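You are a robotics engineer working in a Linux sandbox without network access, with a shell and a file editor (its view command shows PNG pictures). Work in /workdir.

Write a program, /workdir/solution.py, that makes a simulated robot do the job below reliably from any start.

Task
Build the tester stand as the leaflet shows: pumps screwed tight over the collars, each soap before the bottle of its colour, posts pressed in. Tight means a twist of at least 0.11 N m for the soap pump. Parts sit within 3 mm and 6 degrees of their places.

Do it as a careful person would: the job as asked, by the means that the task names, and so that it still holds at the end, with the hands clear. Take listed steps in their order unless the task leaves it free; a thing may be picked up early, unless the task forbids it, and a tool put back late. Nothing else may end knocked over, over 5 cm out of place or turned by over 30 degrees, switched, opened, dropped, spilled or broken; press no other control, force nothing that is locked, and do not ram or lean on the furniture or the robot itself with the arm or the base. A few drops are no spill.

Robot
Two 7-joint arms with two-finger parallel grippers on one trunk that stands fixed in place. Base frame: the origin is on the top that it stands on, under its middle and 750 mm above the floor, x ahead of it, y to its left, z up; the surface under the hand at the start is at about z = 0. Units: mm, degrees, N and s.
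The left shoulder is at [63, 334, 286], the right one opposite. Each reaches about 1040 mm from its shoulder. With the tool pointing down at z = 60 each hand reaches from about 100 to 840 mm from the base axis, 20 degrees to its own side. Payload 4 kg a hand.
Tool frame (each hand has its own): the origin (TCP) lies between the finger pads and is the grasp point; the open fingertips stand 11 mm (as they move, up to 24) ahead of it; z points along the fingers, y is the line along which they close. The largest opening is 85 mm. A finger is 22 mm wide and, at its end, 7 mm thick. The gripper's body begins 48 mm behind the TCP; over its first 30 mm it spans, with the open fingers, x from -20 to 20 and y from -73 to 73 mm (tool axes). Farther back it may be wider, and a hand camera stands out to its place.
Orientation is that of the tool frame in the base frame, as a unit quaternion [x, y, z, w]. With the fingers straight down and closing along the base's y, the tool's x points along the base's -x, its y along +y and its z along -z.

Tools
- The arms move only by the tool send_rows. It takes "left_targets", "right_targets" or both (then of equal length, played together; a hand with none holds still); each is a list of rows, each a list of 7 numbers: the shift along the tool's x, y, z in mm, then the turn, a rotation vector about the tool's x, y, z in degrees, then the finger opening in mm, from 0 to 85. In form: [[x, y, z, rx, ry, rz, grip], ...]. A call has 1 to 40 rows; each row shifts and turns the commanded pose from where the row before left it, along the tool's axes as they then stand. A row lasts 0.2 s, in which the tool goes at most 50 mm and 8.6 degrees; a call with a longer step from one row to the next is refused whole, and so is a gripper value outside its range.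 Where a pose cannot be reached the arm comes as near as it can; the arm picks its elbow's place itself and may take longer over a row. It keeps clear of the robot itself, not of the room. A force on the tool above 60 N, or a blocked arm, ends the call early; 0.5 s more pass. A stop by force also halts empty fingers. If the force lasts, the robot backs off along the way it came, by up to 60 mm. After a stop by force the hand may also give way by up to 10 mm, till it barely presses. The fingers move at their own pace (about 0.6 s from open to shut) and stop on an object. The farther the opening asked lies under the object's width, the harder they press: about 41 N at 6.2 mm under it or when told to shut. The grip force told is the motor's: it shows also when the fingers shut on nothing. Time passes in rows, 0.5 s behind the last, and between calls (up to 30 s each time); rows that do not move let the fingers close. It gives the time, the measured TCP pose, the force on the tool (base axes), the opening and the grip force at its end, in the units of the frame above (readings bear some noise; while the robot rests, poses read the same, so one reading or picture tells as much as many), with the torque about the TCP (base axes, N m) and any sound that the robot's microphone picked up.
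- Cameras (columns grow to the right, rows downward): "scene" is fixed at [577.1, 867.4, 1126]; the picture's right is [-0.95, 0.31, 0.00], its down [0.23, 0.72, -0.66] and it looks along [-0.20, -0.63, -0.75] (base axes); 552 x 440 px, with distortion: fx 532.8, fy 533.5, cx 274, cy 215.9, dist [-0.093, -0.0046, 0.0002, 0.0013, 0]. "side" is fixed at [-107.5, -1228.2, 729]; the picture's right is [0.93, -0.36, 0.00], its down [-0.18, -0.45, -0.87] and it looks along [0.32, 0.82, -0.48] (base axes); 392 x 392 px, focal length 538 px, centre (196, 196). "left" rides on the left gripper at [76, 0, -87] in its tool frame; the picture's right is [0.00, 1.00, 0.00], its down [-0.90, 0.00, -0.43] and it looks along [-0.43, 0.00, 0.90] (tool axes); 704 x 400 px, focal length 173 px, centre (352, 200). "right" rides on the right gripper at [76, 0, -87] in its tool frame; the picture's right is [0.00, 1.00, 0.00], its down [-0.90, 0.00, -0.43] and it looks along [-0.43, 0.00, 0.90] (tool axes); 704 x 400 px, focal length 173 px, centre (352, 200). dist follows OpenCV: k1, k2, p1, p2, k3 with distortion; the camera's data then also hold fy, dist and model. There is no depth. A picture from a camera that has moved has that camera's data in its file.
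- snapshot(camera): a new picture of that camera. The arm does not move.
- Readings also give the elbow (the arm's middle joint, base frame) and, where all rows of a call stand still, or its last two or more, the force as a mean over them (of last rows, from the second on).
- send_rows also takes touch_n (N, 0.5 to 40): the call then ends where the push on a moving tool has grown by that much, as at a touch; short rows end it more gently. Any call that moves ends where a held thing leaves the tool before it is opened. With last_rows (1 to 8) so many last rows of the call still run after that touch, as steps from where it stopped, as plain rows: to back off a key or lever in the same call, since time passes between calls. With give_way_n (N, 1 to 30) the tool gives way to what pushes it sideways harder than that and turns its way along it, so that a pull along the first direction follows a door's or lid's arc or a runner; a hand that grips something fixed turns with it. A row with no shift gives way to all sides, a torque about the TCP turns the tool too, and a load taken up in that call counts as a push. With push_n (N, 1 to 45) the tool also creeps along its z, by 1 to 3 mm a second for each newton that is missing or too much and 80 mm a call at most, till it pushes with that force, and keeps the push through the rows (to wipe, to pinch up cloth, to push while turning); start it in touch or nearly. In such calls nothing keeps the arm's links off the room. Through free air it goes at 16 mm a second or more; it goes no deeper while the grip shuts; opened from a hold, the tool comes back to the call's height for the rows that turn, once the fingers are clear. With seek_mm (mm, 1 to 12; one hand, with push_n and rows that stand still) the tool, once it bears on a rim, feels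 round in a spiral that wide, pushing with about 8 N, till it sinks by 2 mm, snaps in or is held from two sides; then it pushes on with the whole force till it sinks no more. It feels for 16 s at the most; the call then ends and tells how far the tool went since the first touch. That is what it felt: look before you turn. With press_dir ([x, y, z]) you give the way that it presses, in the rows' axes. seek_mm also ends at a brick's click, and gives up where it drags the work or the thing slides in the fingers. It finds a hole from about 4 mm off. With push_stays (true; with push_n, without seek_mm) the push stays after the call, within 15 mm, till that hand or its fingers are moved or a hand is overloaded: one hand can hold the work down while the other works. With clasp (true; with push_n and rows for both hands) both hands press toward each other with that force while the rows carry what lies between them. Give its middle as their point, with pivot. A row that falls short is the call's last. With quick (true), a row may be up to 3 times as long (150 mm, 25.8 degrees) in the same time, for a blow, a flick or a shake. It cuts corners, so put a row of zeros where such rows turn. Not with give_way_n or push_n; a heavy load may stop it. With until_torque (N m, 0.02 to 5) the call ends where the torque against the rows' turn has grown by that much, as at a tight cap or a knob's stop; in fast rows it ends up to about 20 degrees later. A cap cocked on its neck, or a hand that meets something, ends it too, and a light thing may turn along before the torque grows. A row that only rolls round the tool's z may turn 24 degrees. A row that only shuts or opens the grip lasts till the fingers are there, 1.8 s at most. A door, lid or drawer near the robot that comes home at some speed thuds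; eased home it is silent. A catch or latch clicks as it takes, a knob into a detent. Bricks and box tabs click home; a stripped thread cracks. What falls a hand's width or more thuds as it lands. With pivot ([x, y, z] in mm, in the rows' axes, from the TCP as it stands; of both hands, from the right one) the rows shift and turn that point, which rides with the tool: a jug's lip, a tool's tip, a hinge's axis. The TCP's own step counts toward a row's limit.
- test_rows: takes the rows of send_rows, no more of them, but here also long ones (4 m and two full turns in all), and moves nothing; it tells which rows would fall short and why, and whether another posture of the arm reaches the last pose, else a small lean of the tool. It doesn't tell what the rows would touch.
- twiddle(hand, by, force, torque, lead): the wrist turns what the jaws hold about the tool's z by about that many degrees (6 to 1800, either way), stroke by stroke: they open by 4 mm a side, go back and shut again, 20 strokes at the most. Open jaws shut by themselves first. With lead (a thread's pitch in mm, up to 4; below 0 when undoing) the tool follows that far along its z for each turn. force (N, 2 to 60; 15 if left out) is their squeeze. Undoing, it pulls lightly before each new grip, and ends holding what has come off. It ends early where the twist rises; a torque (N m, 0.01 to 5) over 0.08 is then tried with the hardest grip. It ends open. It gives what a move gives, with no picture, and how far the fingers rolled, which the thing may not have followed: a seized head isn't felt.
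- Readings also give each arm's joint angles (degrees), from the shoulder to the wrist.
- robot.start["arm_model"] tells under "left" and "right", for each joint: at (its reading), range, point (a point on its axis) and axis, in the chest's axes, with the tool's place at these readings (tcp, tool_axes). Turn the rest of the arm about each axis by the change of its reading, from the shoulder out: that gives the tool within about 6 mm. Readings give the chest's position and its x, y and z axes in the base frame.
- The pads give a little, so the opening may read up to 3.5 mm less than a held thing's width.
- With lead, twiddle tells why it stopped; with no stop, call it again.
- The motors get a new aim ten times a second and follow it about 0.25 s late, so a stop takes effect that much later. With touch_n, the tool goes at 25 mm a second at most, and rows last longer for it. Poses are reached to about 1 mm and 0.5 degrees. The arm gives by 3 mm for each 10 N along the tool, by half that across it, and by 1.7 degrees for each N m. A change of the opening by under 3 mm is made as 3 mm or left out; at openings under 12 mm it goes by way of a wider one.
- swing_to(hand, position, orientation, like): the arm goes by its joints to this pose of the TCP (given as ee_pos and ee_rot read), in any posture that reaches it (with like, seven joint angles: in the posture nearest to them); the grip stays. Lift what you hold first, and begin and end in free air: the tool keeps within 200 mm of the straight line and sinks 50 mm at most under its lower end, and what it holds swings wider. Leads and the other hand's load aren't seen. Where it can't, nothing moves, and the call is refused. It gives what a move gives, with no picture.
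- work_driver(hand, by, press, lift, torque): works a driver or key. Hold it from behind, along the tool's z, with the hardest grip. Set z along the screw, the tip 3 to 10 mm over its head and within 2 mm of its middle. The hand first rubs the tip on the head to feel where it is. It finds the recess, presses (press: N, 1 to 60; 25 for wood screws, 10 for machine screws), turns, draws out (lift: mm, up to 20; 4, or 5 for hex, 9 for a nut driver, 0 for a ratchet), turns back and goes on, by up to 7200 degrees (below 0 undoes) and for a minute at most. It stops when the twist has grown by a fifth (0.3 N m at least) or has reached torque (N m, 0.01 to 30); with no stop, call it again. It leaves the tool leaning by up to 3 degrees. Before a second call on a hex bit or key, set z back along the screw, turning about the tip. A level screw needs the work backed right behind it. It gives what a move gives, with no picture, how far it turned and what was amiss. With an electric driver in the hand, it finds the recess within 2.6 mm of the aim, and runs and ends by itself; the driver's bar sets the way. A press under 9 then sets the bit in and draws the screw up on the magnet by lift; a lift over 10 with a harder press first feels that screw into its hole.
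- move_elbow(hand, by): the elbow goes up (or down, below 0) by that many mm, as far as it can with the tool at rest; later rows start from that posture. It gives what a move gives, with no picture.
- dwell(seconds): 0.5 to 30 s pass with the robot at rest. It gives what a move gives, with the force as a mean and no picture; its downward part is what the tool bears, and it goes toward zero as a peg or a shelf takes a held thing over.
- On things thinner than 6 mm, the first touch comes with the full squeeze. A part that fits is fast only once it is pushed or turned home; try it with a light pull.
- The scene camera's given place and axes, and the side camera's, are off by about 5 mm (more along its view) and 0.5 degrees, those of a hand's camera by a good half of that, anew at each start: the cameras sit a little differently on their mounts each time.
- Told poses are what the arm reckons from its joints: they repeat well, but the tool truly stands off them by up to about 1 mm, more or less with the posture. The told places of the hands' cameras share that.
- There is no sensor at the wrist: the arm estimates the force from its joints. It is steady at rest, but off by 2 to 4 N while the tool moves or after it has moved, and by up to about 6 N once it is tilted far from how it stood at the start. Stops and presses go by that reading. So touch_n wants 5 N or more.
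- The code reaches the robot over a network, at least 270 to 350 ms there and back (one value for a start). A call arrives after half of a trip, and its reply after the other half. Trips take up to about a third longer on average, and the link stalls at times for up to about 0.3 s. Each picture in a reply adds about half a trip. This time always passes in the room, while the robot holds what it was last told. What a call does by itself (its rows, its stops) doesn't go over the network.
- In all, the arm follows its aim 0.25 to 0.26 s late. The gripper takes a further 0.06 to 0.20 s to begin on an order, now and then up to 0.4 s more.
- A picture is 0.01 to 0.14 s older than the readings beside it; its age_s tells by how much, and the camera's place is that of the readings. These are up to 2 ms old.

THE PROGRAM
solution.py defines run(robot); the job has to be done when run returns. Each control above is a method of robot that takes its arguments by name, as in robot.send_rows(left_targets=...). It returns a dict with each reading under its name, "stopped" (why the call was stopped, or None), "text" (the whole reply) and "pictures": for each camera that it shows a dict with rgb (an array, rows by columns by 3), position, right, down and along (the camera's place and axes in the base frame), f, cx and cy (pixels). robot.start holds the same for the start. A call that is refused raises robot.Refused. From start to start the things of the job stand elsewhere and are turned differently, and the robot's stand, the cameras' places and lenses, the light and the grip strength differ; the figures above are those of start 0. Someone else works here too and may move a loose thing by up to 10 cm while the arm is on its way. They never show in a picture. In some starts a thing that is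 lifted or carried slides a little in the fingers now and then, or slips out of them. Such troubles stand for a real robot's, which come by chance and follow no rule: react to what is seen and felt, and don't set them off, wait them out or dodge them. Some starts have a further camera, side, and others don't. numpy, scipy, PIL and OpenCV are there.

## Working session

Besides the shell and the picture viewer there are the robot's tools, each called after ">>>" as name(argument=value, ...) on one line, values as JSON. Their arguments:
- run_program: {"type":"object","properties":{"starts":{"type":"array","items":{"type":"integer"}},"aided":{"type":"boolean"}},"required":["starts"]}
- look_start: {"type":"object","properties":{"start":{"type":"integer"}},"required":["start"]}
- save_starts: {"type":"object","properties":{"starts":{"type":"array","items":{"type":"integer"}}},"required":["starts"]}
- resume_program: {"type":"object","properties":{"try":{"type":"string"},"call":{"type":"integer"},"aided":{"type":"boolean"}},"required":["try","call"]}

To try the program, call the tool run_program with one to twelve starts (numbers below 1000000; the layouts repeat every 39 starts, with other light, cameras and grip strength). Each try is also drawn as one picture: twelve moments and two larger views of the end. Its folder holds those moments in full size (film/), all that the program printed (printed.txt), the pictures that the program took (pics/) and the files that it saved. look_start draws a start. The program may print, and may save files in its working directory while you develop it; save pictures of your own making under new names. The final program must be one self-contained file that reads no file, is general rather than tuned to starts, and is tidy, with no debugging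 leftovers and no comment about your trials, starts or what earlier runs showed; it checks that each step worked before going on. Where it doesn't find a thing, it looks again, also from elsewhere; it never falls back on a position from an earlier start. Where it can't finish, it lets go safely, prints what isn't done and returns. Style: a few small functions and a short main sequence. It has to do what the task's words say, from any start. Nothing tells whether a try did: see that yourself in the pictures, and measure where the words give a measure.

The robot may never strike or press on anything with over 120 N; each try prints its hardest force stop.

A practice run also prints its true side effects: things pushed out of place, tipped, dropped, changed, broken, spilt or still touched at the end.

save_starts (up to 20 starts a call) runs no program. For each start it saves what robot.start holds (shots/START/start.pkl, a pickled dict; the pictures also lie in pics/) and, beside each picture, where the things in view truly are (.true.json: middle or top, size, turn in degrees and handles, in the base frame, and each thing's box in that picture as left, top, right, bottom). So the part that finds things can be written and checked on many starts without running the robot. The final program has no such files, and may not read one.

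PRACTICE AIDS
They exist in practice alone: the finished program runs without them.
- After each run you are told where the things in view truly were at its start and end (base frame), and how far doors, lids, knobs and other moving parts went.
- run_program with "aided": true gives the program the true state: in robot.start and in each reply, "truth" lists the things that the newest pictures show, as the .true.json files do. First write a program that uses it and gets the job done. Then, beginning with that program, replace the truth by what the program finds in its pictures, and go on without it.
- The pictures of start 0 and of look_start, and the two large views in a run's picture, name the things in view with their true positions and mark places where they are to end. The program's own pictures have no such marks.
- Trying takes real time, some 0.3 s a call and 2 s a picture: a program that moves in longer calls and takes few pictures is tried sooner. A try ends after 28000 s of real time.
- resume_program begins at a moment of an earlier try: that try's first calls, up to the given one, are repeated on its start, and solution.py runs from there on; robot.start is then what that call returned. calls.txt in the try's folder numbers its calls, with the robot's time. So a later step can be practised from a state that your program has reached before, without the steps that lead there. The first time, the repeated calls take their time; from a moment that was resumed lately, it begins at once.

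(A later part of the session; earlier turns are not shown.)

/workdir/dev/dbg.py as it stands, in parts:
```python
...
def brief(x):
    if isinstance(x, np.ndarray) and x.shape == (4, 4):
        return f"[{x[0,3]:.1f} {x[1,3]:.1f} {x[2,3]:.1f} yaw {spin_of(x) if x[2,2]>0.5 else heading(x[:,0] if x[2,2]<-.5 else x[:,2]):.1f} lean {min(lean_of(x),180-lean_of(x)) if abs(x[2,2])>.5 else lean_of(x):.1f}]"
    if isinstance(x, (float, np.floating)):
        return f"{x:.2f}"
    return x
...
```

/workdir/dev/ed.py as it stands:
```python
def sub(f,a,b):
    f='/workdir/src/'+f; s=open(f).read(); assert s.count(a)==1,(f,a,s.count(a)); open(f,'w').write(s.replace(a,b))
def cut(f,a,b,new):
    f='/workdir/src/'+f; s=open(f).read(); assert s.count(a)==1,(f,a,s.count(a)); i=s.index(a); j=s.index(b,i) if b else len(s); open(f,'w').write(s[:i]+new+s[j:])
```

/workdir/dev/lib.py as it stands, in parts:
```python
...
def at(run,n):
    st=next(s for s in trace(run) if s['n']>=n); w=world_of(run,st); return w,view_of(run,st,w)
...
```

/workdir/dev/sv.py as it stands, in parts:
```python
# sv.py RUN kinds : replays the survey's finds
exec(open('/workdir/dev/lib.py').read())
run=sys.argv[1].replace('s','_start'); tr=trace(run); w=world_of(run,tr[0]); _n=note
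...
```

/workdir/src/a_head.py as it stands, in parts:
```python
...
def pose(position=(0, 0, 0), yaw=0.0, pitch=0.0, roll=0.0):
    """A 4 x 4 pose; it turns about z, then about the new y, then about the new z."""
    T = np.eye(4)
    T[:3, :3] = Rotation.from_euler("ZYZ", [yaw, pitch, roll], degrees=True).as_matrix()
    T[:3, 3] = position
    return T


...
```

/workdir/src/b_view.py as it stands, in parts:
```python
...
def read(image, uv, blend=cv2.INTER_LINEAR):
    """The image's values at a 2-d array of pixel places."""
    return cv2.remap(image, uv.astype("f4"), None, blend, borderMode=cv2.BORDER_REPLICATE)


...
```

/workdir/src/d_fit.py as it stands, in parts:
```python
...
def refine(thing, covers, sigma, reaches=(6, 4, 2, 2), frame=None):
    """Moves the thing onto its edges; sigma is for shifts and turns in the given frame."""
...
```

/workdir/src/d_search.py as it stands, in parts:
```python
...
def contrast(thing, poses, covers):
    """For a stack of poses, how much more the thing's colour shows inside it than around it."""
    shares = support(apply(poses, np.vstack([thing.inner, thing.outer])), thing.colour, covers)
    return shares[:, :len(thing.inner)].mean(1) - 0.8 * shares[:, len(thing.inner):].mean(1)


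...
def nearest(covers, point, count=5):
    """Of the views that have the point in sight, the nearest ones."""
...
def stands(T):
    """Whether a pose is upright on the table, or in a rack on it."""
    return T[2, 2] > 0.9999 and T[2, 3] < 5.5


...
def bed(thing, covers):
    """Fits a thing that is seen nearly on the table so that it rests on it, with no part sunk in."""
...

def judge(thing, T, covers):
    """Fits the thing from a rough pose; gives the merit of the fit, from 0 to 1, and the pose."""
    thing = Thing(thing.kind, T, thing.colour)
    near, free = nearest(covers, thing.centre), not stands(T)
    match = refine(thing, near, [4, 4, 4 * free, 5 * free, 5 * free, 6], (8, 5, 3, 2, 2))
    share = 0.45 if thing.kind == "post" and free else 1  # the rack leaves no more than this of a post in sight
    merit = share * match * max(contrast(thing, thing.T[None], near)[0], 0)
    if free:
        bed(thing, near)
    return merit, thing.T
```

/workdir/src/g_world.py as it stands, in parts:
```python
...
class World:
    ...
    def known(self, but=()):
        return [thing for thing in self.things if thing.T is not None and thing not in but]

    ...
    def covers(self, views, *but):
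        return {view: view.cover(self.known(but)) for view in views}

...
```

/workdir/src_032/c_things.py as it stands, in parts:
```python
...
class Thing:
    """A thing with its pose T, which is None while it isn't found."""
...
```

```bash
cd /workdir; cat > /tmp/e8.py <<'EOF'
exec(open('/workdir/dev/ed.py').read())
cut('d_search.py','def judge(',None,'''def judge(thing, T, covers):
    """Fits the thing from a rough pose, to far and to near edges; gives the better fit's merit (0 to 1) and pose."""
    thing, fits = Thing(thing.kind, T, thing.colour), []
    near, free = nearest(covers, thing.centre), not stands(T)
    for reaches in (8, 5, 3, 2, 2), (3, 2, 2):
        thing.T = T
        match = refine(thing, near, [4, 4, 4 * free, 5 * free, 5 * free, 6], reaches)
        fits.append((match * max(contrast(thing, thing.T[None], near)[0], 0), thing.T))
    merit, thing.T = fits[1] if fits[1][0] > 1.1 * fits[0][0] else fits[0]
    if free:
        bed(thing, near)
    share = 0.45 if thing.kind == "post" and free else 1  # the rack leaves no more than this of a post in sight
    return share * merit, thing.T
''')
EOF
python3 /tmp/e8.py; cat > /tmp/d8.py <<'EOF'
exec(open('/workdir/dev/lib.py').read())
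run='035_start8'
for n in (579,581):
  w,v=at(run,n); p=[t for t in w.known() if repr(t)=='pink soap'][0]
  cov=w.covers([v],p)
  for T in (pose([212.4,-66.4,0],64),pose([211.3,-66.2,0],-58),pose([207.6,-69.5,0],64)):
    m,T=judge(p,T,cov); print(m,brief(T))
EOF
python3 /tmp/d8.py; for s in 20 22 7 14; do grep -B4 -A1 TROUBLE runs/035_start$s/log.txt | grep -E "^#" | cut -c1-200; echo; done
```

```text
0.7093363811625311 [212.4 -66.4 0.0 yaw 64.2 lean 0.0]
0.7051230593397024 [212.3 -66.4 0.0 yaw -57.8 lean 0.0]
0.43444750250763686 [207.9 -69.6 -0.0 yaw 64.2 lean 0.0]
0.665360874008639 [212.4 -66.3 0.0 yaw 64.0 lean 0.0]
0.6698564941425817 [212.4 -66.3 0.0 yaw -57.7 lean 0.0]
0.3625323577607754 [207.2 -69.4 0.0 yaw 63.8 lean 0.0]
#318 t1198 c175 find pump 0.38  [450.6 466.8 42.6 yaw 75.2 lean 68.6] moved 139.87 8
#318 t1198 c176 plan pump [450.9 467.2 41.7 yaw 74.7 lean 66.3]  inf None None None None
#318 t1198 c176 TROUBLE pump at [38, 19] no hand gets at the pump  
#451 t1720 c233 plan yellow soap [156.8 -277.7 0.0 yaw -28.2 lean 0.0] ERR [0.8 0.3 0. ] tilt 0 2.89 left [157.8 -277.1 38.5 yaw 31.8 lean 10.0] [341.2 249.3 55.5 yaw 29.1 lean 10.0] 39
#454 t1732 c233 TROUBLE yellow soap at [-106, -62] the fingers did not get hold of the yellow soap  

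#146 t477 c124 find pump 0.53  [306.7 323.4 14.4 yaw 117.8 lean 88.9] moved 68.98 7
#146 t477 c125 plan pump [306.7 323.3 14.4 yaw 117.8 lean 89.5] ERR [-3.1 -2.4  2.3] tilt 88 inf None None None None
#146 t477 c125 TROUBLE pump at [-106, 19] no hand gets at the pump  
#492 t1910 c256 plan dish [312.9 -530.0 0.0 yaw 32.4 lean 0.0] ERR [-0.1 -0.   0. ] tilt 0 0.26 right [313.5 -530.0 29.3 yaw 2.4 lean 10.0] [476.7 -22.2 41.3 yaw 48.8 lean 10.0] 55
#495 t1919 c256 TROUBLE dish at [38, -62] the fingers did not get hold of the dish  

#134 t496 c101 plan collar [444.9 458.2 0.0 yaw -50.4 lean 0.0] ERR [0.9 0.2 0. ] tilt 0 0.05 left [445.4 457.8 24.1 yaw -35.4 lean 5.0] [413.8 -56.1 106.1 yaw -45.6 lean 5.0] 38
#137 t506 c101 TROUBLE collar at [38, 19] the fingers did not get hold of the collar  

#121 t408 c102 plan collar [146.7 168.9 0.0 yaw 131.3 lean 0.0] ERR [ 0.7 -1.1  0. ] tilt 0 0.20 right [147.8 168.2 24.1 yaw -33.7 lean 10.0] [360.0 121.7 106.1 yaw 57.7 lean 10.0] 38
#124 t418 c102 TROUBLE collar at [-34, 19] the fingers did not get hold of the collar  
```

```bash
cd /workdir; for f in runs/02[38]*/log.txt runs/03[125]*/log.txt; do r=$(basename $(dirname $f)); o=$(grep -E "TROUBLE.*(slipped|get hold)" $f | sed -E 's/.* TROUBLE //; s/ at \[[^]]*\] the.*(slipped|get hold).*/:\1/' | tr '\n' ';'); [ -n "$o" ] && echo "$r $o"; done; ls runs/02[38]*/log.txt runs/03[125]*/log.txt | wc -l
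```

```text
023_start0 pump:get hold;
028_start10 yellow bottle:slipped;sign:slipped;
028_start12 dish:get hold;
028_start23 collar:slipped;dish:slipped;dish:get hold;
028_start29 yellow soap:slipped;
031_start11 collar:slipped;
031_start19 collar:get hold;
031_start21 dish:slipped;
031_start24 pump:slipped;yellow soap:slipped;
031_start26 collar:get hold;pump:slipped;sign:slipped;
031_start27 collar:get hold;
031_start30 collar:slipped;teal soap:get hold;
031_start31 sign:slipped;
032_start1 holder:get hold;
032_start10 teal soap:slipped;
032_start12 collar:get hold;
032_start36 yellow bottle:slipped;
032_start37 yellow soap:get hold;
032_start38 yellow soap:slipped;
032_start4 pump:get hold;pump:get hold;pump:get hold;pump:get hold;pump:get hold;pump:get hold;pink soap:get hold;
035_start13 dish:slipped;
035_start14 collar:get hold;
035_start20 yellow soap:get hold;
035_start22 dish:get hold;
035_start4 pump:slipped;
035_start7 collar:get hold;
49
```

```bash
cd /workdir; for f in runs/028*/log.txt runs/03[125]*/log.txt; do r=$(basename $(dirname $f)); grep -B2 -E "TROUBLE.*slipped" $f | grep -vE "^--" | awk -v r=$r '/TROUBLE/{print r, $5,$6, "<<", prev} {prev=$0}' | sed -E 's/F\[[^]]*\] q3 -?[0-9]+ q7 -?[0-9]+//' | cut -c1-190; done; grep -A12 -E "TROUBLE sign" runs/031_start26/log.txt | grep -E "^#" | cut -c1-150
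```

```text
028_start10 yellow bottle <<   70 t214 l send_  [638.2 381.3 210.1 yaw 87.3 lean 14.6] w0.0  heard: thud | stopped in row 12 (left hand): the held thing left the tool; the commanded pose is 
028_start10 sign at <<   608 t1708 l send_ {'touch_n': 9} [481.8 -220.5 109.9 yaw -87.6 lean 5.0] w0.0  stopped in row 11 (left hand): the held thing left the tool; the commanded pose is now
028_start23 collar at <<   130 t349 r send_  [433.4 -30.1 158.1 yaw 28.7 lean 0.3] w8.4  heard: thud | stopped in row 17 (right hand): the held thing left the tool; the commanded pose is now
028_start23 dish at <<   537 t1729 l send_ {'touch_n': 9} [187.1 -354.1 57.1 yaw 35.4 lean 9.7] w0.0  stopped in row 8 (left hand): the held thing left the tool; the commanded pose is now th
028_start29 yellow soap <<   480 t1622 r send_  [543.8 -149.4 147.7 yaw 70.3 lean 0.2] w0.0  heard: thud | stopped in row 10 (right hand): the held thing left the tool; the commanded pose is
031_start11 collar at <<   107 t315 r send_  [103.4 197.8 157.7 yaw -135.2 lean 9.8] w0.0  heard: thud | stopped in row 6 (right hand): the held thing left the tool; the commanded pose is no
031_start21 dish at <<   388 t1337 r send_  [354.9 -494.9 79.5 yaw -60.3 lean 9.5] w0.0  stopped in row 5 (right hand): the held thing left the tool; the commanded pose is now the measured o
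031_start24 pump at <<   312 t1066 r send_  [311.8 184.3 226.6 yaw 88.3 lean 37.6] w0.0  heard: thud | stopped in row 16 (right hand): the held thing left the tool; the commanded pose is now
031_start24 yellow soap <<   461 t1582 r send_  [374.5 -289.1 96.1 yaw 19.7 lean 4.5] w0.0  stopped in row 3 (right hand): the held thing left the tool; the commanded pose is now the measure
031_start26 pump at <<   258 t861 l send_  [552.2 396.5 223.0 yaw 105.7 lean 18.8] w0.0  heard: thud | stopped in row 19 (left hand): the held thing left the tool; the commanded pose is now 
031_start26 sign at <<   630 t2063 l send_  [437.5 -204.8 220.2 yaw -98.9 lean 0.3] w0.0  stopped in row 6 (left hand): the held thing left the tool; the commanded pose is now the measured o
031_start30 collar at <<   115 t353 l send_  [337.9 356.4 160.2 yaw -13.3 lean 29.1] w5.2  heard: thud | stopped in row 17 (left hand): the held thing left the tool; the commanded pose is no
031_start31 sign at <<   525 t1674 r send_ {'touch_n': 9} [465.7 -320.3 113.5 yaw 89.5 lean 0.3] w0.0  stopped in row 12 (right hand): the held thing left the tool; the commanded pose is now
032_start10 teal soap <<   470 t1572 l send_  [404.8 -176.9 97.0 yaw -34.0 lean 0.1] w0.0  stopped in row 4 (left hand): the held thing left the tool; the commanded pose is now the measured 
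032_start36 yellow bottle <<   39 t149 r send_  [433.8 228.6 136.4 yaw 73.8 lean 4.6] w0.0  stopped in row 6 (right hand): the held thing left the tool; the commanded pose is now the measure
032_start38 yellow soap <<   462 t1546 l send_  [415.2 82.2 195.1 yaw -5.8 lean 4.6] w0.0  heard: thud | stopped in row 12 (left hand): the held thing left the tool; the commanded pose is no
035_start13 dish at <<   418 t1659 r send_ {'touch_n': 9} [617.7 -115.2 74.4 yaw -67.6 lean 10.3] w0.0  stopped in row 12 (right hand): the held thing left the tool; the commanded pose is no
035_start4 pump at <<   213 t772 l send_  [479.9 314.5 225.4 yaw -127.5 lean 0.4] w0.0  heard: thud | stopped in row 26 (left hand): the held thing left the tool; the commanded pose is now t
#630 t2063 c248 TROUBLE sign at [0, 79] the sign slipped out of the fingers  
```

```bash
cd /workdir && ls && cat build.sh && wc -l src/*.py && cat dev/dbg.py dev/cap.py
```

```text
__pycache__
build.sh
dev
pics
runs
shots
solution.py
src
src_023
src_024
src_025
src_031
src_032
start0
view
#!/bin/bash
# usage: build.sh [extra files...]  -> solution.py
cd /workdir; cat src/*.py "$@" > solution.py; python3 -m py_compile solution.py && wc -l solution.py
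   74 src/a_head.py
  143 src/b_view.py
  143 src/c_things.py
  107 src/d_fit.py
  116 src/d_search.py
  143 src/e_arm.py
  219 src/f_plan.py
  280 src/g_world.py
  551 src/h_job.py
 1776 total


np.set_printoptions(precision=1, suppress=True, linewidth=200)
import time as _time, pickle as _pickle
LOG = open("log.txt", "w")
def brief(x):
    if isinstance(x, np.ndarray) and x.shape == (4, 4):
        return f"[{x[0,3]:.1f} {x[1,3]:.1f} {x[2,3]:.1f} yaw {spin_of(x) if x[2,2]>0.5 else heading(x[:,0] if x[2,2]<-.5 else x[:,2]):.1f} lean {min(lean_of(x),180-lean_of(x)) if abs(x[2,2])>.5 else lean_of(x):.1f}]"
    if isinstance(x, (float, np.floating)):
        return f"{x:.2f}"
    return x
CLOCK = {"t": 0, "n": 0, "pics": 0}
TRUTH, CAP = {}, [1e9]
def true_error(thing):
    names = {"base": "stand base", "dish": "dish", "bottle": "bottle", "collar": "collar", "soap": "round", "holder": "holder", "sign": "sign", "pump": "pump"}
    near = [t for t in TRUTH.get("now") or [] if names.get(thing.kind, "?") in t["name"]]
    if not near or thing.T is None:
        return ""
    centre = apply(thing.T, thing.middle * UP)
    t = min(near, key=lambda t: norm(centre - t["centre"]))
    return f"ERR {centre - t['centre']} tilt {t.get('tilt')}" if thing.kind != "pump" or norm(centre - t["centre"]) < 25 else ""
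def note(*a):
    err = true_error(a[1]) if a[0] in ("plan", "sits", "hold") else true_error(WORLD[0].base) if a[0] == "track" else ""
    print(f"#{CLOCK['n']} t{CLOCK['t']:.0f} c{_time.process_time():.0f}", *map(brief, a[:3]), err, *map(brief, a[3:]), flush=True, file=LOG)
def state():
    w = WORLD[0]
    return dict(n=CLOCK["n"], table=w.table, active=w.active and w.active.hand, truth=TRUTH.get("now"),
                things=[(t.kind, t.T, t.colour, t.placed) for t in w.things],
                arms=[dict(T=a.T, lens=a.lens, rest=a.rest, white=a.white, opening=a.opening, width=float(a.told("width")), hold=a.hold, held=w.things.index(a.held) if a.held else None) for a in w.arms])
_call, _look = Arm.call, Arm.look
class TimeUp(BaseException):
    pass
def _logged(self, control, **k):
    if CLOCK["t"] > CAP[0]:
        raise TimeUp
    try:
        return _call(self, control, **k)
    finally:
        r = self.reading
        CLOCK["n"] += 1; CLOCK["t"] = r["time_s"]
        extra = [l for l in r["text"].splitlines() if not l.startswith(("left_", "right_", "time_s", "chest", "left j", "right j", "truth"))]
        opts = {a: b for a, b in k.items() if "targets" not in a and a not in ("hand", "like", "position", "orientation", "press_dir")}
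        q = self.told('joint angles')
        print(f"  {CLOCK['n']} t{CLOCK['t']:.0f} {self.hand[0]} {control[:5]} {opts or ''} {brief(self.T)} w{self.told('width')} F{self.told('wrist_force')} q3 {q[2]:.0f} q7 {q[6]:.0f}", " | ".join(extra)[:300], flush=True, file=LOG)
def _looked(self):
    view = _look(self)
    CLOCK["n"] += 1; CLOCK["pics"] += 1
    print(f"  {CLOCK['n']} {self.hand[0]} look", file=LOG, flush=True)
    with open("trace.pkl", "ab") as f:
        _pickle.dump(dict(state(), hand=self.hand), f)
    return view
Arm.call, Arm.look = _logged, _looked
WORLD = []
_init = World.__init__
class Spy:
    def __init__(self, robot):
        self._robot = robot
    def __getattr__(self, name):
        return getattr(self._robot, name)
    def snapshot(self, **k):
        r = self._robot.snapshot(**k)
        t = r.get("truth")
        TRUTH["now"] = t.get("things") if isinstance(t, dict) else t
        return r
def _winit(self, robot):
    WORLD[:] = [self]; _init(self, Spy(robot))
World.__init__ = _winit
_build, _run = build, run
def build(world, steps):
    _pickle.dump(state(), open("world.pkl", "wb"))
    _build(world, steps)
def run(robot):
    try:
        _run(robot)
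    except TimeUp:
        print("time up")
    print(CLOCK, round(_time.process_time()))
CAP[0] = 3600
```

```bash
cd /workdir && cat src/h_job.py
```

```text
# ---------------------------------------------------------------- picking and placing

DEPTHS = {"bottle": 24, "collar": 22, "pump": 77, "dish": 8, "soap": 13, "holder": 24, "post": 26, "sign": 14}


def look_from(world, arm, T, height, sides=False):
    """A picture from this height over the tool's pose T; with sides, two more that tell depths."""
    views = []
    for side in (70, -70) if sides else ():
        aside = T @ pose([0, side, 0])
        if arm.ease(shifted(aside, UP * (max(height - aside[2, 3], 0) + 60))) > 0:
            with suppress(Trouble):
                travel(world, arm, aside, height)
                views.append(arm.look())
    travel(world, arm, T, height)
    return views + [arm.look()]


def hover(world, thing, choose):
    """Brings a hand just over the thing, looking on the way down; gives the plan that choose makes for it."""
    views, plan = [], choose()
    for rise in (130, 50, 50, 50, 50, 50):
        if plan.cost == np.inf:
            break
        arm, before = plan.arm, thing.centre
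        arm.opening = 85.0
        sides = thing.kind == "sign" or rise < 100 and (thing.kind == "post" or not stands(thing.T))
        fresh = look_from(world, arm, plan.pick, plan.pick[2, 3] + rise, sides)
        if not find(world, thing, fresh, world.area(before, 150)):
            raise Trouble(f"the {thing} is not where it was")
        steady = norm(thing.centre - before) < 10
        views = views * int(steady) + fresh
        thing.T = judge(thing, thing.T, world.covers(views, thing))[1]
        plan = choose()
        note("plan", thing, thing.T, plan.cost, plan.arm and plan.arm.hand, plan.pick, plan.put, plan.width)
        if rise < 100 and steady and plan.arm is arm:
            if norm((plan.pick - arm.T)[:2, 3]) < 15 and norm((plan.pick - arm.T)[:3, :3]) < 0.4:
                return plan
    raise Trouble(f"no hand gets at the {thing}")


def descend(arm, T, step, touch):
    """Lines the tool up over the pose and lowers it there, or till it touches; tells how far it stayed short."""
    above = at_height(T, arm.T[2, 3])
    arm.follow(line(arm.T, above, 10, 4) + line(above, T, step), touch_n=touch)
    return arm.T[2, 3] - T[2, 3]


def lift(arm, rise):
    """Draws the held thing straight up, unless something holds it back."""
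    if arm.move(shifted(arm.T, rise * UP), 4, touch_n=9):
        raise Trouble(f"the {arm.held} does not come up")


def draw_out(world, arm):
    """Draws a thing that lay partly under the leaflet, the rack or an arm's column out to the side."""
    thing, roofs = arm.held, Relief([other for other in world.known() if other.kind in ("leaflet", "rack", "column")])
    points = apply(thing.T, thing.skin)[:, None]
    under = roofs.gaps(points, [0])[0] < -25
    if stands(thing.T) or not under.any():
        return
    away, turns = heading(arm.T[:3, 3] - points[under, 0].mean(0)), np.array([0, -20, 20, -40, 40])
    shifts = np.array([np.outer(range(0, 120, 5), pose(yaw=away + turn)[:3, 0]) for turn in turns]) + 4 * UP
    hand = apply(arm.T, hand_skin(round(arm.width), round(arm.width)))
    free = np.cumprod(world.relief(arm, [thing]).gaps(hand + shifts[:, :, None], [0])[0] > -2, axis=1)
    left = (roofs.gaps(points + shifts[:, :, None, None], [6])[0] < -25).sum(-1)
    cost = np.where(free, left, FAR) + norm(shifts, axis=-1) / 200 + np.abs(turns[:, None]) / 400
    raised, out = shifted(arm.T, 4 * UP), shifted(arm.T, shifts.reshape(-1, 3)[cost.argmin()])
    note("draw out", under.sum(), cost.min(), (out - arm.T)[:3, 3])
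    arm.follow([raised] + line(raised, out, 5), touch_n=9)


def take(world, thing, choose):
    """Grasps the thing and lifts it clear."""
    plan = hover(world, thing, choose)
    arm = plan.arm
    arm.grip(openings(thing.kind, plan.width)[0])
    extra = 2 * (thing.kind == "pump" and plan.width < 6)  # a thin tube is easily missed
    if descend(arm, shifted(plan.pick, -extra * UP), 5, 8) > 2.5 + extra:
        raise Trouble(f"the fingers met something on their way to the {thing}")
    arm.grip(0)
    if not max(plan.width - 4, 1.5) < arm.width < plan.width + 2.5:
        raise Trouble(f"the fingers did not get hold of the {thing}")
    error = inv(arm.T) @ plan.pick  # the pads make good what of it lies across them
    arm.held = thing
    arm.hold = pose(error[:3, 3] * [1, 0, 1], 0, heading(error[[2, 0], 2])) @ inv(plan.pick) @ thing.T
    draw_out(world, arm)
    lift(arm, 100 if thing.kind == "post" else 45)
    return plan


def check_hold(arm, view):
    """Sees whether the held thing has slid down in the fingers, or a pump sits askew between them."""
    thing, before = arm.held, arm.held.T
    if thing.kind == "sign":  # the camera sees only its edge
        return
    pads, fits = pose(apply(arm.T, (fingertip(arm.width) - 6) * UP), heading(arm.T[:, 1]) - 90), []
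    sigma = [1.5, 0.2, 4, 0.7, 0.7, 0.2] if thing.kind == "pump" else [0.3, 0.2, 5, 0.2, 0.4, 0.2]
    for skew in (0, -6, 6) if thing.kind == "pump" else (0,):
        thing.T = pads @ twist([0, 0, 0, skew, 0, 0]) @ inv(pads) @ before
        match = refine(thing, {view: view.cover([])}, sigma, (8, 5, 3, 2, 2), pads)
        fits.append((match - 0.1 * (skew != 0), skew, thing.T))
    match, skew, T = max(fits, key=lambda fit: fit[0])
    change = inv(pads) @ T @ inv(before) @ pads
    thing.T = T
    note("hold", thing, match, change[:3, 3], Rotation.from_matrix(change[:3, :3]).as_rotvec(degrees=True)[:2], skew)
    if match > 0.25 and (skew or norm(change[:3, 3]) > 2):
        arm.hold = inv(arm.T) @ T
    thing.T = arm.T @ arm.hold


def aim(arm, goal, near):
    """The tool's pose next to near that has the held thing at the goal."""
    spin, period = spin_of(inv(goal) @ near @ arm.hold), PERIODS.get(arm.held.kind)
    return goal @ pose(yaw=period * round(spin / period) if period else spin) @ inv(arm.hold)


def press(arm, force, **options):
    """Pushes straight down till the tool bears the force."""
    for _ in range(4):
        arm.follow([arm.T] * 5, push_n=force, press_dir=(-arm.T[2, :3]).tolist(), **options)
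        if options or arm.told("wrist_force")[2] > 0.75 * force:
            break


def line_up(world, arm, near, step):
    """Brings the held thing just over the step's place, looking on the way down; gives the tool's pose at home."""
    depth = DEPTHS[step.kind]
    for _ in range(3):
        T = aim(arm, step.goal(), near)
        view, = look_from(world, arm, T, T[2, 3] + depth + 30)
        check_hold(arm, view)
        if track(world, [view], step.carriers):
            break
        find_base(world)
    descend(arm, shifted(aim(arm, step.goal(), near), UP * (depth + 8)), 5, 8)
    view = arm.look()
    check_hold(arm, view)
    track(world, [view], step.carriers)
    return aim(arm, step.goal(), near)


def push_home(arm, kind, T):
    """Presses what has entered its place down to the tool's pose T; tells whether that was all it needs."""
    if kind == "post":
        upright = lean_of(arm.T) > 130  # a hand that lies flat would press with its knuckles
        for force in (28, 40) if upright else ():
            if "snap" not in arm.heard:
                press(arm, force)
        return "snap" in arm.heard or upright and arm.T[2, 3] - T[2, 3] < 3
    if kind != "pump" and arm.T[2, 3] - T[2, 3] > (1.2 if kind == "dish" else 2.5):
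        press(arm, 10, seek_mm=3)
        note("sought", arm.T[2, 3] - T[2, 3], (arm.T - T)[:2, 3])
    return True


def insert(world, arm, near, step):
    """Lowers the held thing into the step's place; a tube that misses is tried at a slant. Tells whether it is home."""
    depth, is_pump = DEPTHS[step.kind], step.kind == "pump"
    for attempt, slant in enumerate((5, -10, 5) if is_pump else (0, 0, 0)):
        T = line_up(world, arm, near, step)
        arm.heard, fits = "", min(depth - 3, 10)
        short = descend(arm, shifted(T, -4 * UP), 3, 6) - 4
        if fits < short < 40 and (attempt or is_pump):
            press(arm, 8, seek_mm=4)
        if not is_pump and (abs(short) > 1 or step.kind not in ("soap", "sign")):  # a push lets these two drift
            press(arm, 10)
        note("short", short, arm.T[2, 3] - T[2, 3], (arm.T - T)[:2, 3])
        if -8 < arm.T[2, 3] - T[2, 3] < fits:
            return push_home(arm, step.kind, T)
        lift(arm, T[2, 3] + depth + 15 - arm.T[2, 3])
        pads = pose((fingertip(arm.width) - 6) * UP)
        arm.hold = pads @ pose(pitch=slant) @ inv(pads) @ arm.hold
    raise Trouble(f"the {arm.held} does not go into its place")


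def release(arm, rise=60):
    """Opens the fingers and lifts them off."""
    arm.grip(openings(arm.held.kind, round(arm.width))[1] if arm.held else max(arm.opening, arm.told("width") + 8))
    arm.follow(line(arm.T, shifted(arm.T, rise * UP), 12))


def lay_down(world, arm, goals):
    """Leaves the held thing at the easiest of these goals."""
    thing = arm.held
    poses, width = np.vstack([turned(thing.kind, T, np.arange(0, 180, 10)) for T in goals]), round(arm.width)
    tools = poses @ inv(arm.hold)
    cost = strain(arm, world.relief(arm, [thing]), tools, hand_skin(openings(thing.kind, width)[1], width))
    cost += 2 * np.abs(tools[..., 2, 1])
    if cost.min() == np.inf:
        raise Trouble(f"there is no room for the {thing}")
    best = cost.argmin()
    check_hold(arm, *look_from(world, arm, tools[best], tools[best][2, 3] + 40))
    descend(arm, shifted(aim(arm, poses[best], tools[best]), -8 * UP), 4, 6)
    release(arm)
    thing.T = poses[best]


def set_aside(world, thing, goal):
    plan = take(world, thing, lambda: relay_plan(world, thing, goal))
    thing.detours += 1
    lay_down(world, plan.arm, [plan.goal])


def misplacement(thing, goal):
    """By how many mm and degrees a thing is off its goal."""
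    error = inv(goal) @ thing.T
    spin = abs(wrap(spin_of(error), PERIODS.get(thing.kind, 1e-6)))
    shift = apply(error, thing.middle * UP) - thing.middle * UP
    return norm(np.maximum(shift, [-FAR, -FAR, shift[2] / 3])), max(lean_of(error), spin)  # it can hardly sit too low


def sits(world, thing, step, views):
    """Tells whether the views show the thing in the step's place."""
    covers, goal = world.covers(views, thing), step.goal()
    goal = goal @ pose(yaw=PERIODS.get(thing.kind, 0) * round(spin_of(inv(goal) @ thing.T) / PERIODS.get(thing.kind, 1)))
    thing.T = goal
    match = refine(thing, covers, [2, 2, 2, 3, 3, 3], (6, 4, 2, 2))
    merit = match * contrast(thing, thing.T[None], covers)[0]
    shift, turn = misplacement(thing, goal)
    note("sits", thing, match, merit, shift, turn, (inv(goal) @ thing.T)[:3, 3])
    if match < 0.4 or merit < 0.08 or shift > 3.5 or turn > 6:
        return False
    thing.T = goal
    return True


def confirm(world, arm, thing, step):
    """Looks whether the thing that was let go sits right; in doubt, also from both sides."""
    for sides in (thing.kind == "sign", True):
        views = look_from(world, arm, arm.T, arm.T[2, 3], True) if sides else [arm.look()]
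        track(world, views, step.carriers)
        if sits(world, thing, step, views):
            return views
    raise Trouble(f"the {thing} does not sit right")


def centre_sign(world, arm, sign, step, grasp):
    """Slides the sign along its slots till it is seen in their middle; grasp is the pose in which it was let go."""
    for _ in range(3):
        covers = world.covers(confirm(world, arm, sign, step), sign)
        goal = sign.T
        refine(sign, covers, [3, 3, 0, 0, 0, 1])
        beside, sign.T = (inv(goal) @ sign.T)[0, 3], goal
        note("beside", beside)
        if abs(beside) < 1.5:
            return
        arm.grip(20)
        if descend(arm, grasp, 5, 8) < 2.5:
            arm.grip(0)
            arm.move(shifted(arm.T, -beside * goal[:3, 0]), touch_n=9)
        release(arm)


# ---------------------------------------------------------------- screwing a pump on

THREAD, PITCH, TWIST = 727.0, 3.0, 0.18
UNDO, SLIP = 24.0, 9.5  # the turn that takes a pump off its thread, and how far the fingers slip in it
CAUGHT, SEATED, TIGHT = 103.5, 98.5, 92.0  # heights of the cap: on the bottle's lip, on its thread, screwed down


def is_loose(pump):
    return pump.T[2, 3] > SEATED - 0.01


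def nozzle_error(world, pump, to_come):
    """How far the pump is to be turned so that its nozzle faces the front after the turn that is to come."""
    return wrap(to_come - 90 - spin_of(inv(world.base.T) @ pump.T))


def sight_pump(world, step):
    """Looks straight down on the pump to see where its nozzle points and, if it is loose, how high it rests."""
    pump, bottle = step.thing, step.host
    arm, T = vantage(world, pump.centre, 270)
    arm.opening = 85.0
    views = look_from(world, arm, T, T[2, 3])
    if not track(world, views, step.carriers[:1]):
        find_base(world)
        raise Trouble("the base is not where it was")
    covers, axis = world.covers(views, pump), bottle.T[:3, 3] * [1, 1, 0]
    height = SEATED + 1 if is_loose(pump) else pump.T[2, 3]
    poses = np.array([pose(axis + height * UP, yaw) for yaw in range(0, 360, 3)])
    spout = support(apply(poses, np.mgrid[15:23:2, -2:3:2, 36:37].reshape(3, -1).T), "white", covers).mean(1)
    seen = Thing("pump", poses[gaussian_filter1d(spout, 2, mode="wrap").argmax()])
    match = refine(seen, covers, [1, 1, 8, 3, 3, 3], (6, 4, 3, 2, 2), pose(axis + height * UP))
    if is_loose(pump):
        height = CAUGHT if seen.T[2, 3] > SEATED + 3.1 or lean_of(seen.T) > 4 else SEATED
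    pump.T = pose(axis + height * UP, spin_of(seen.T))
    note("pump", match, spout.max(), np.median(spout), shifted(seen.T, -axis), height, "nozzle", spin_of(inv(world.base.T) @ pump.T))


def stroke_plan(world, pump, by, back=0):
    """The arm and grasp for the longest stroke toward this turn of the pump, after one back, and how long it is."""
    best, steps = [], np.r_[0, back, np.copysign(np.arange(10, 181, 10), by)]
    for arm in world.arms:
        relief = world.relief(arm, [pump])
        for yaw in np.add.outer([0, 180], [0, -15, 15, -30, 30]).ravel():
            poses = np.array([pump.T @ tool((4.5 + fingertip(28.7)) * UP, yaw + step) for step in steps])
            cost = strain(arm, relief, poses, hand_skin(46, 28.7))
            spin = arm.posture(poses)[0][:, 6]
            free = np.cumprod((cost < np.inf) & (np.abs(spin - spin[0]) < 200)).sum()
            length = min(10 * (free - 2), abs(by))
            cost = cost[0] - length / 30 + abs(wrap(yaw, 180)) / 60 + 2 * (arm is not world.active)
            best.append((cost if length > 0 else np.inf, arm, poses[0], np.copysign(length, by)))
    cost, *stroke = min(best, key=lambda option: option[0])
    if cost == np.inf:
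        raise Trouble("no hand can turn the pump")
    return stroke


def reach_cap(world, arm, T):
    """Puts open fingers round the pump's cap."""
    arm.opening = 44.0
    travel(world, arm, T, T[2, 3] + 50)
    arm.opening = 44.0
    if descend(arm, T, 5, 8) > 2.5:
        raise Trouble("the fingers met something on their way to the pump's cap")


def grip_cap(world, arm, T, step):
    """Takes hold of the pump's cap; where there is none, the pump counts as lost."""
    reach_cap(world, arm, T)
    arm.grip(0)
    pump = step.thing
    if arm.width < 25 and is_loose(pump):
        pump.placed, pump.last, pump.T, step.thing = False, pump.centre, None, None
    if not 25 < arm.width < 31:
        raise Trouble("the fingers did not get hold of the pump's cap")


def leave_cap(arm):
    arm.opening = 44.0
    release(arm, 50)


def seat_pump(world, step):
    """Winds the loose pump off its thread, turns it to where its nozzle is to start, and presses it on again."""
    pump = step.thing
    arm, T, by = stroke_plan(world, pump, nozzle_error(world, pump, THREAD) + SLIP, UNDO)
    grip_cap(world, arm, T, step)
    start = arm.T[2, 3]
    turns = np.r_[np.arange(6, UNDO, 2), np.linspace(UNDO, by, int(abs(by - UNDO) / 8) + 2)]
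    arm.follow([shifted(T, min(rise, 9) * UP) @ pose(yaw=-turn) for rise, turn in enumerate(turns)])
    descend(arm, shifted(T @ pose(yaw=-by), -9 * UP), 2, 6)
    z = arm.T[2, 3]
    press(arm, 8, seek_mm=3)
    note("seat", by, z - start, arm.T[2, 3] - start, (arm.T - T)[:2, 3])
    pump.T = pump.T @ pose(yaw=by - SLIP)
    leave_cap(arm)
    sight_pump(world, step)


def tighten(world, pump):
    """Screws the pump down, stroke by stroke, till the wrist feels it tight."""
    total = 0
    for _ in range(10):
        arm, T, by = stroke_plan(world, pump, -180)
        reach_cap(world, arm, T)
        stopped = arm.call("twiddle", hand=arm.hand, by=max(float(-by), 6), force=15, torque=TWIST, lead=PITCH)
        rolled = abs(arm.reading["fingers rolled"])
        pump.T = pump.T @ pose(-UP * min(PITCH * rolled / 360, pump.T[2, 3] - TIGHT), -rolled)
        total += rolled
        note("stroke", by, rolled, total, stopped, (arm.T - T)[:3, 3])
        arm.opening = float(arm.told("width"))
        arm.follow(line(arm.T, shifted(arm.T, 50 * UP), 12))
        if stopped and "torque" in stopped:
            return
    pump.T = at_height(pump.T, SEATED)  # it can't be on its thread
    raise Trouble("the pump does not get tight")


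def unscrew(world, step):
    """Winds the tight pump back to the start of its thread."""
    pump, left = step.thing, THREAD + SLIP
    pump.T = at_height(pump.T, TIGHT)
    while left > 1:
        arm, T, by = stroke_plan(world, pump, min(left, 180))
        grip_cap(world, arm, T, step)
        arm.follow([T @ pose(-UP * PITCH * turn / 360, -turn) for turn in np.linspace(0, by, int(by / 8) + 2)])
        pump.T, left = pump.T @ pose(UP * PITCH * by / 360, by), left - by
        note("undo", by, left, arm.told("wrist_force"), arm.told("wrist_torque"))
        leave_cap(arm)
    pump.T = at_height(pump.T, SEATED)


def screw(world, step):
    """Screws the pump tight; where its nozzle then misses the front, it is undone and started anew."""
    pump = step.thing
    for attempt in range(3):
        if attempt:
            unscrew(world, step)
        sight_pump(world, step)
        for _ in range(4 if is_loose(pump) else 0):
            seat_pump(world, step)
            if abs(nozzle_error(world, pump, THREAD)) < 3 and pump.T[2, 3] < SEATED + 1:
                break
        tighten(world, pump)
        sight_pump(world, step)
        if abs(nozzle_error(world, pump, 0)) < 5:
            return
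    print(f"{step}: the nozzle stays off the front")


# ---------------------------------------------------------------- the job

class Step:
    """A part's place in the frame of the base; needs are the steps whose parts carry it."""

    def __init__(self, base, kind, position, colour=None, needs=()):
        self.base, self.kind, self.place, self.colour, self.needs = base, kind, pose(position), colour, needs
        self.thing, self.done = None, False

    def __repr__(self):
        return f"{self.colour or ''} {self.kind} at {self.place[:2, 3].astype(int).tolist()}".strip()

    def takes(self, thing):
        return not self.thing and thing.kind == self.kind and self.colour in (None, thing.colour)

    @property
    def carriers(self):
        """The parts on whose axis this one sits."""
        return [need.thing for need in self.needs if self.kind != "sign"]

    @property
    def host(self):
        return self.carriers[0] if self.carriers else None

    def goal(self):
        T = self.base.T @ self.place
        return shifted(T, (self.host.T - T)[:3, 3] * [1, 1, 0]) if self.host else T


def leaflet_steps(base):
    """The steps in the leaflet's order. Seen from the front, the base's x points to the right and its y to the back."""
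    lanes = (-106, -34, 38)
    bottles = [Step(base, "bottle", [x, 19, 12], colour) for x, colour in zip(lanes, SCENTS)]
    collars = [Step(base, "collar", [x, 19, 82], None, [bottle]) for x, bottle in zip(lanes, bottles)]
    pumps = [Step(base, "pump", [x, 19, SEATED], None, needs) for x, *needs in zip(lanes, bottles, collars)]
    dishes = [Step(base, "dish", [x, -62.6, 12]) for x in lanes]
    soaps = [Step(base, "soap", [x, -62.6, 17], colour, [dish]) for x, colour, dish in zip(lanes, SCENTS, dishes)]
    posts = [Step(base, "post", [x, 79, 10]) for x in (-100, 100)]
    holder, sign = Step(base, "holder", [112, 19, 12]), Step(base, "sign", [0, 79, 136], None, posts)
    return [*bottles, *collars, *pumps, *dishes, *soaps, holder, *posts, sign]


def obstacle(world, thing, goal, stuck):
    """A loose thing that leans on this one or, if that is stuck, keeps the hand off it."""
    near = sorted((other for other in world.loose() if other.T is not None and other is not thing),
                  key=lambda other: thing.distance(apply(other.T, other.skin)).min())[:3]
    for count, other in enumerate(near, 1):
        points = apply(other.T, other.skin)
        touches = thing.distance(points[points[:, 2] > 0.5 * thing.centre[2]]).min(initial=FAR) < 4
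        leans = other.kind == "pump" != thing.kind and touches and (lean_of(other.T) < 85 or thing.centre[2] < 15)
        blocks = stuck and min(best_plan(world, thing, [goal], 0, near[:count]).cost,
                               relay_plan(world, thing, goal, near[:count]).cost) < np.inf
        if (leans or blocks) and relay_plan(world, other, goal).cost < np.inf:
            return other
    return None


def in_stock(world, step):
    """The loose parts for the step whose places are known; where there is none, one is searched for."""
    parts = [thing for thing in world.loose() if step.takes(thing)]
    if all(thing.T is None for thing in parts):
        search(world, [max(parts, key=lambda thing: thing.last is not None)])
    return [thing for thing in parts if thing.T is not None]


def fetch(world, steps, step):
    """Makes one move toward the step: its part goes into its place, or else something is first set aside."""
    goal = step.goal()
    costs = {thing: best_plan(world, thing, [goal]).cost for thing in in_stock(world, step)}
    for thing in sorted(costs, key=costs.get):
        detour = relay_plan(world, thing, goal).cost + 3 * thing.detours if costs[thing] > 5 else np.inf
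        stuck = min(costs[thing], detour) == np.inf
        other = obstacle(world, thing, goal, stuck)
        note("STEP", step, thing.T, np.array(list(costs.values())), detour, other)
        if other or not stuck:
            break
    if other:
        return set_aside(world, other, next(later for later in steps if later.takes(other)).goal())
    if stuck:
        review(world, thing.centre)
        raise Trouble(f"no hand gets at the {thing}")
    if detour < costs[thing]:
        return set_aside(world, thing, goal)
    plan = take(world, thing, lambda: best_plan(world, thing, [goal]))
    home = insert(world, plan.arm, plan.put, step)
    grasp = plan.arm.T
    release(plan.arm)
    if thing.kind in ("pump", "post"):  # their fit is felt; once they are fast they must not be taken again
        thing.T = step.goal()
    elif thing.kind == "sign":
        centre_sign(world, plan.arm, thing, step, grasp)
    else:
        confirm(world, plan.arm, thing, step)
    if home:
        thing.placed, step.thing, step.done = True, thing, thing.kind != "pump"


def recover(world):
    """Frees the working hand after trouble; what it still holds goes onto the table. Looks for what got lost."""
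    arm = world.active
    arm.mishaps.append(arm.T)
    try:
        if arm.held:
            lift(arm, arm.headroom(arm.T, min(260 - arm.T[2, 3], DEPTHS[arm.held.kind] + 20)))
            lay_down(world, arm, free_poses(world, arm.held))
    except Trouble as trouble:
        print(trouble)
        if arm.held:
            descend(arm, shifted(arm.T, -UP * arm.T[2, 3]), 5, 6)
    release(arm, arm.headroom(arm.T, min(260 - arm.T[2, 3], 60)))
    for thing in world.loose():
        if thing.T is None and thing.last is not None:
            review(world, thing.last)


def build(world, steps):
    for step in steps:
        for _ in range(9):
            if step.done or not all(need.done for need in step.needs) or not (step.thing or in_stock(world, step)):
                break
            try:
                if step.thing:
                    screw(world, step)
                    step.done = True
                else:
                    fetch(world, steps, step)
            except FAULTS as trouble:
                print(f"{step}: {trouble}")
                note("TROUBLE", step, trouble, "" if isinstance(trouble, Trouble) else "BUG " + __import__("traceback").format_exc())
                with suppress(*FAULTS):
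                    recover(world)


def run(robot):
    world = World(robot)
    steps = leaflet_steps(world.base)
    try:
        wake(world)
        search(world, [world.base] + world.loose())
        if world.base.T is None:
            raise Trouble("the base is not to be seen")
        build(world, steps)
        travel(world, world.active, world.active.rest)
    except FAULTS as trouble:
        print(trouble)
    print("not done:", [step for step in steps if not step.done])
```

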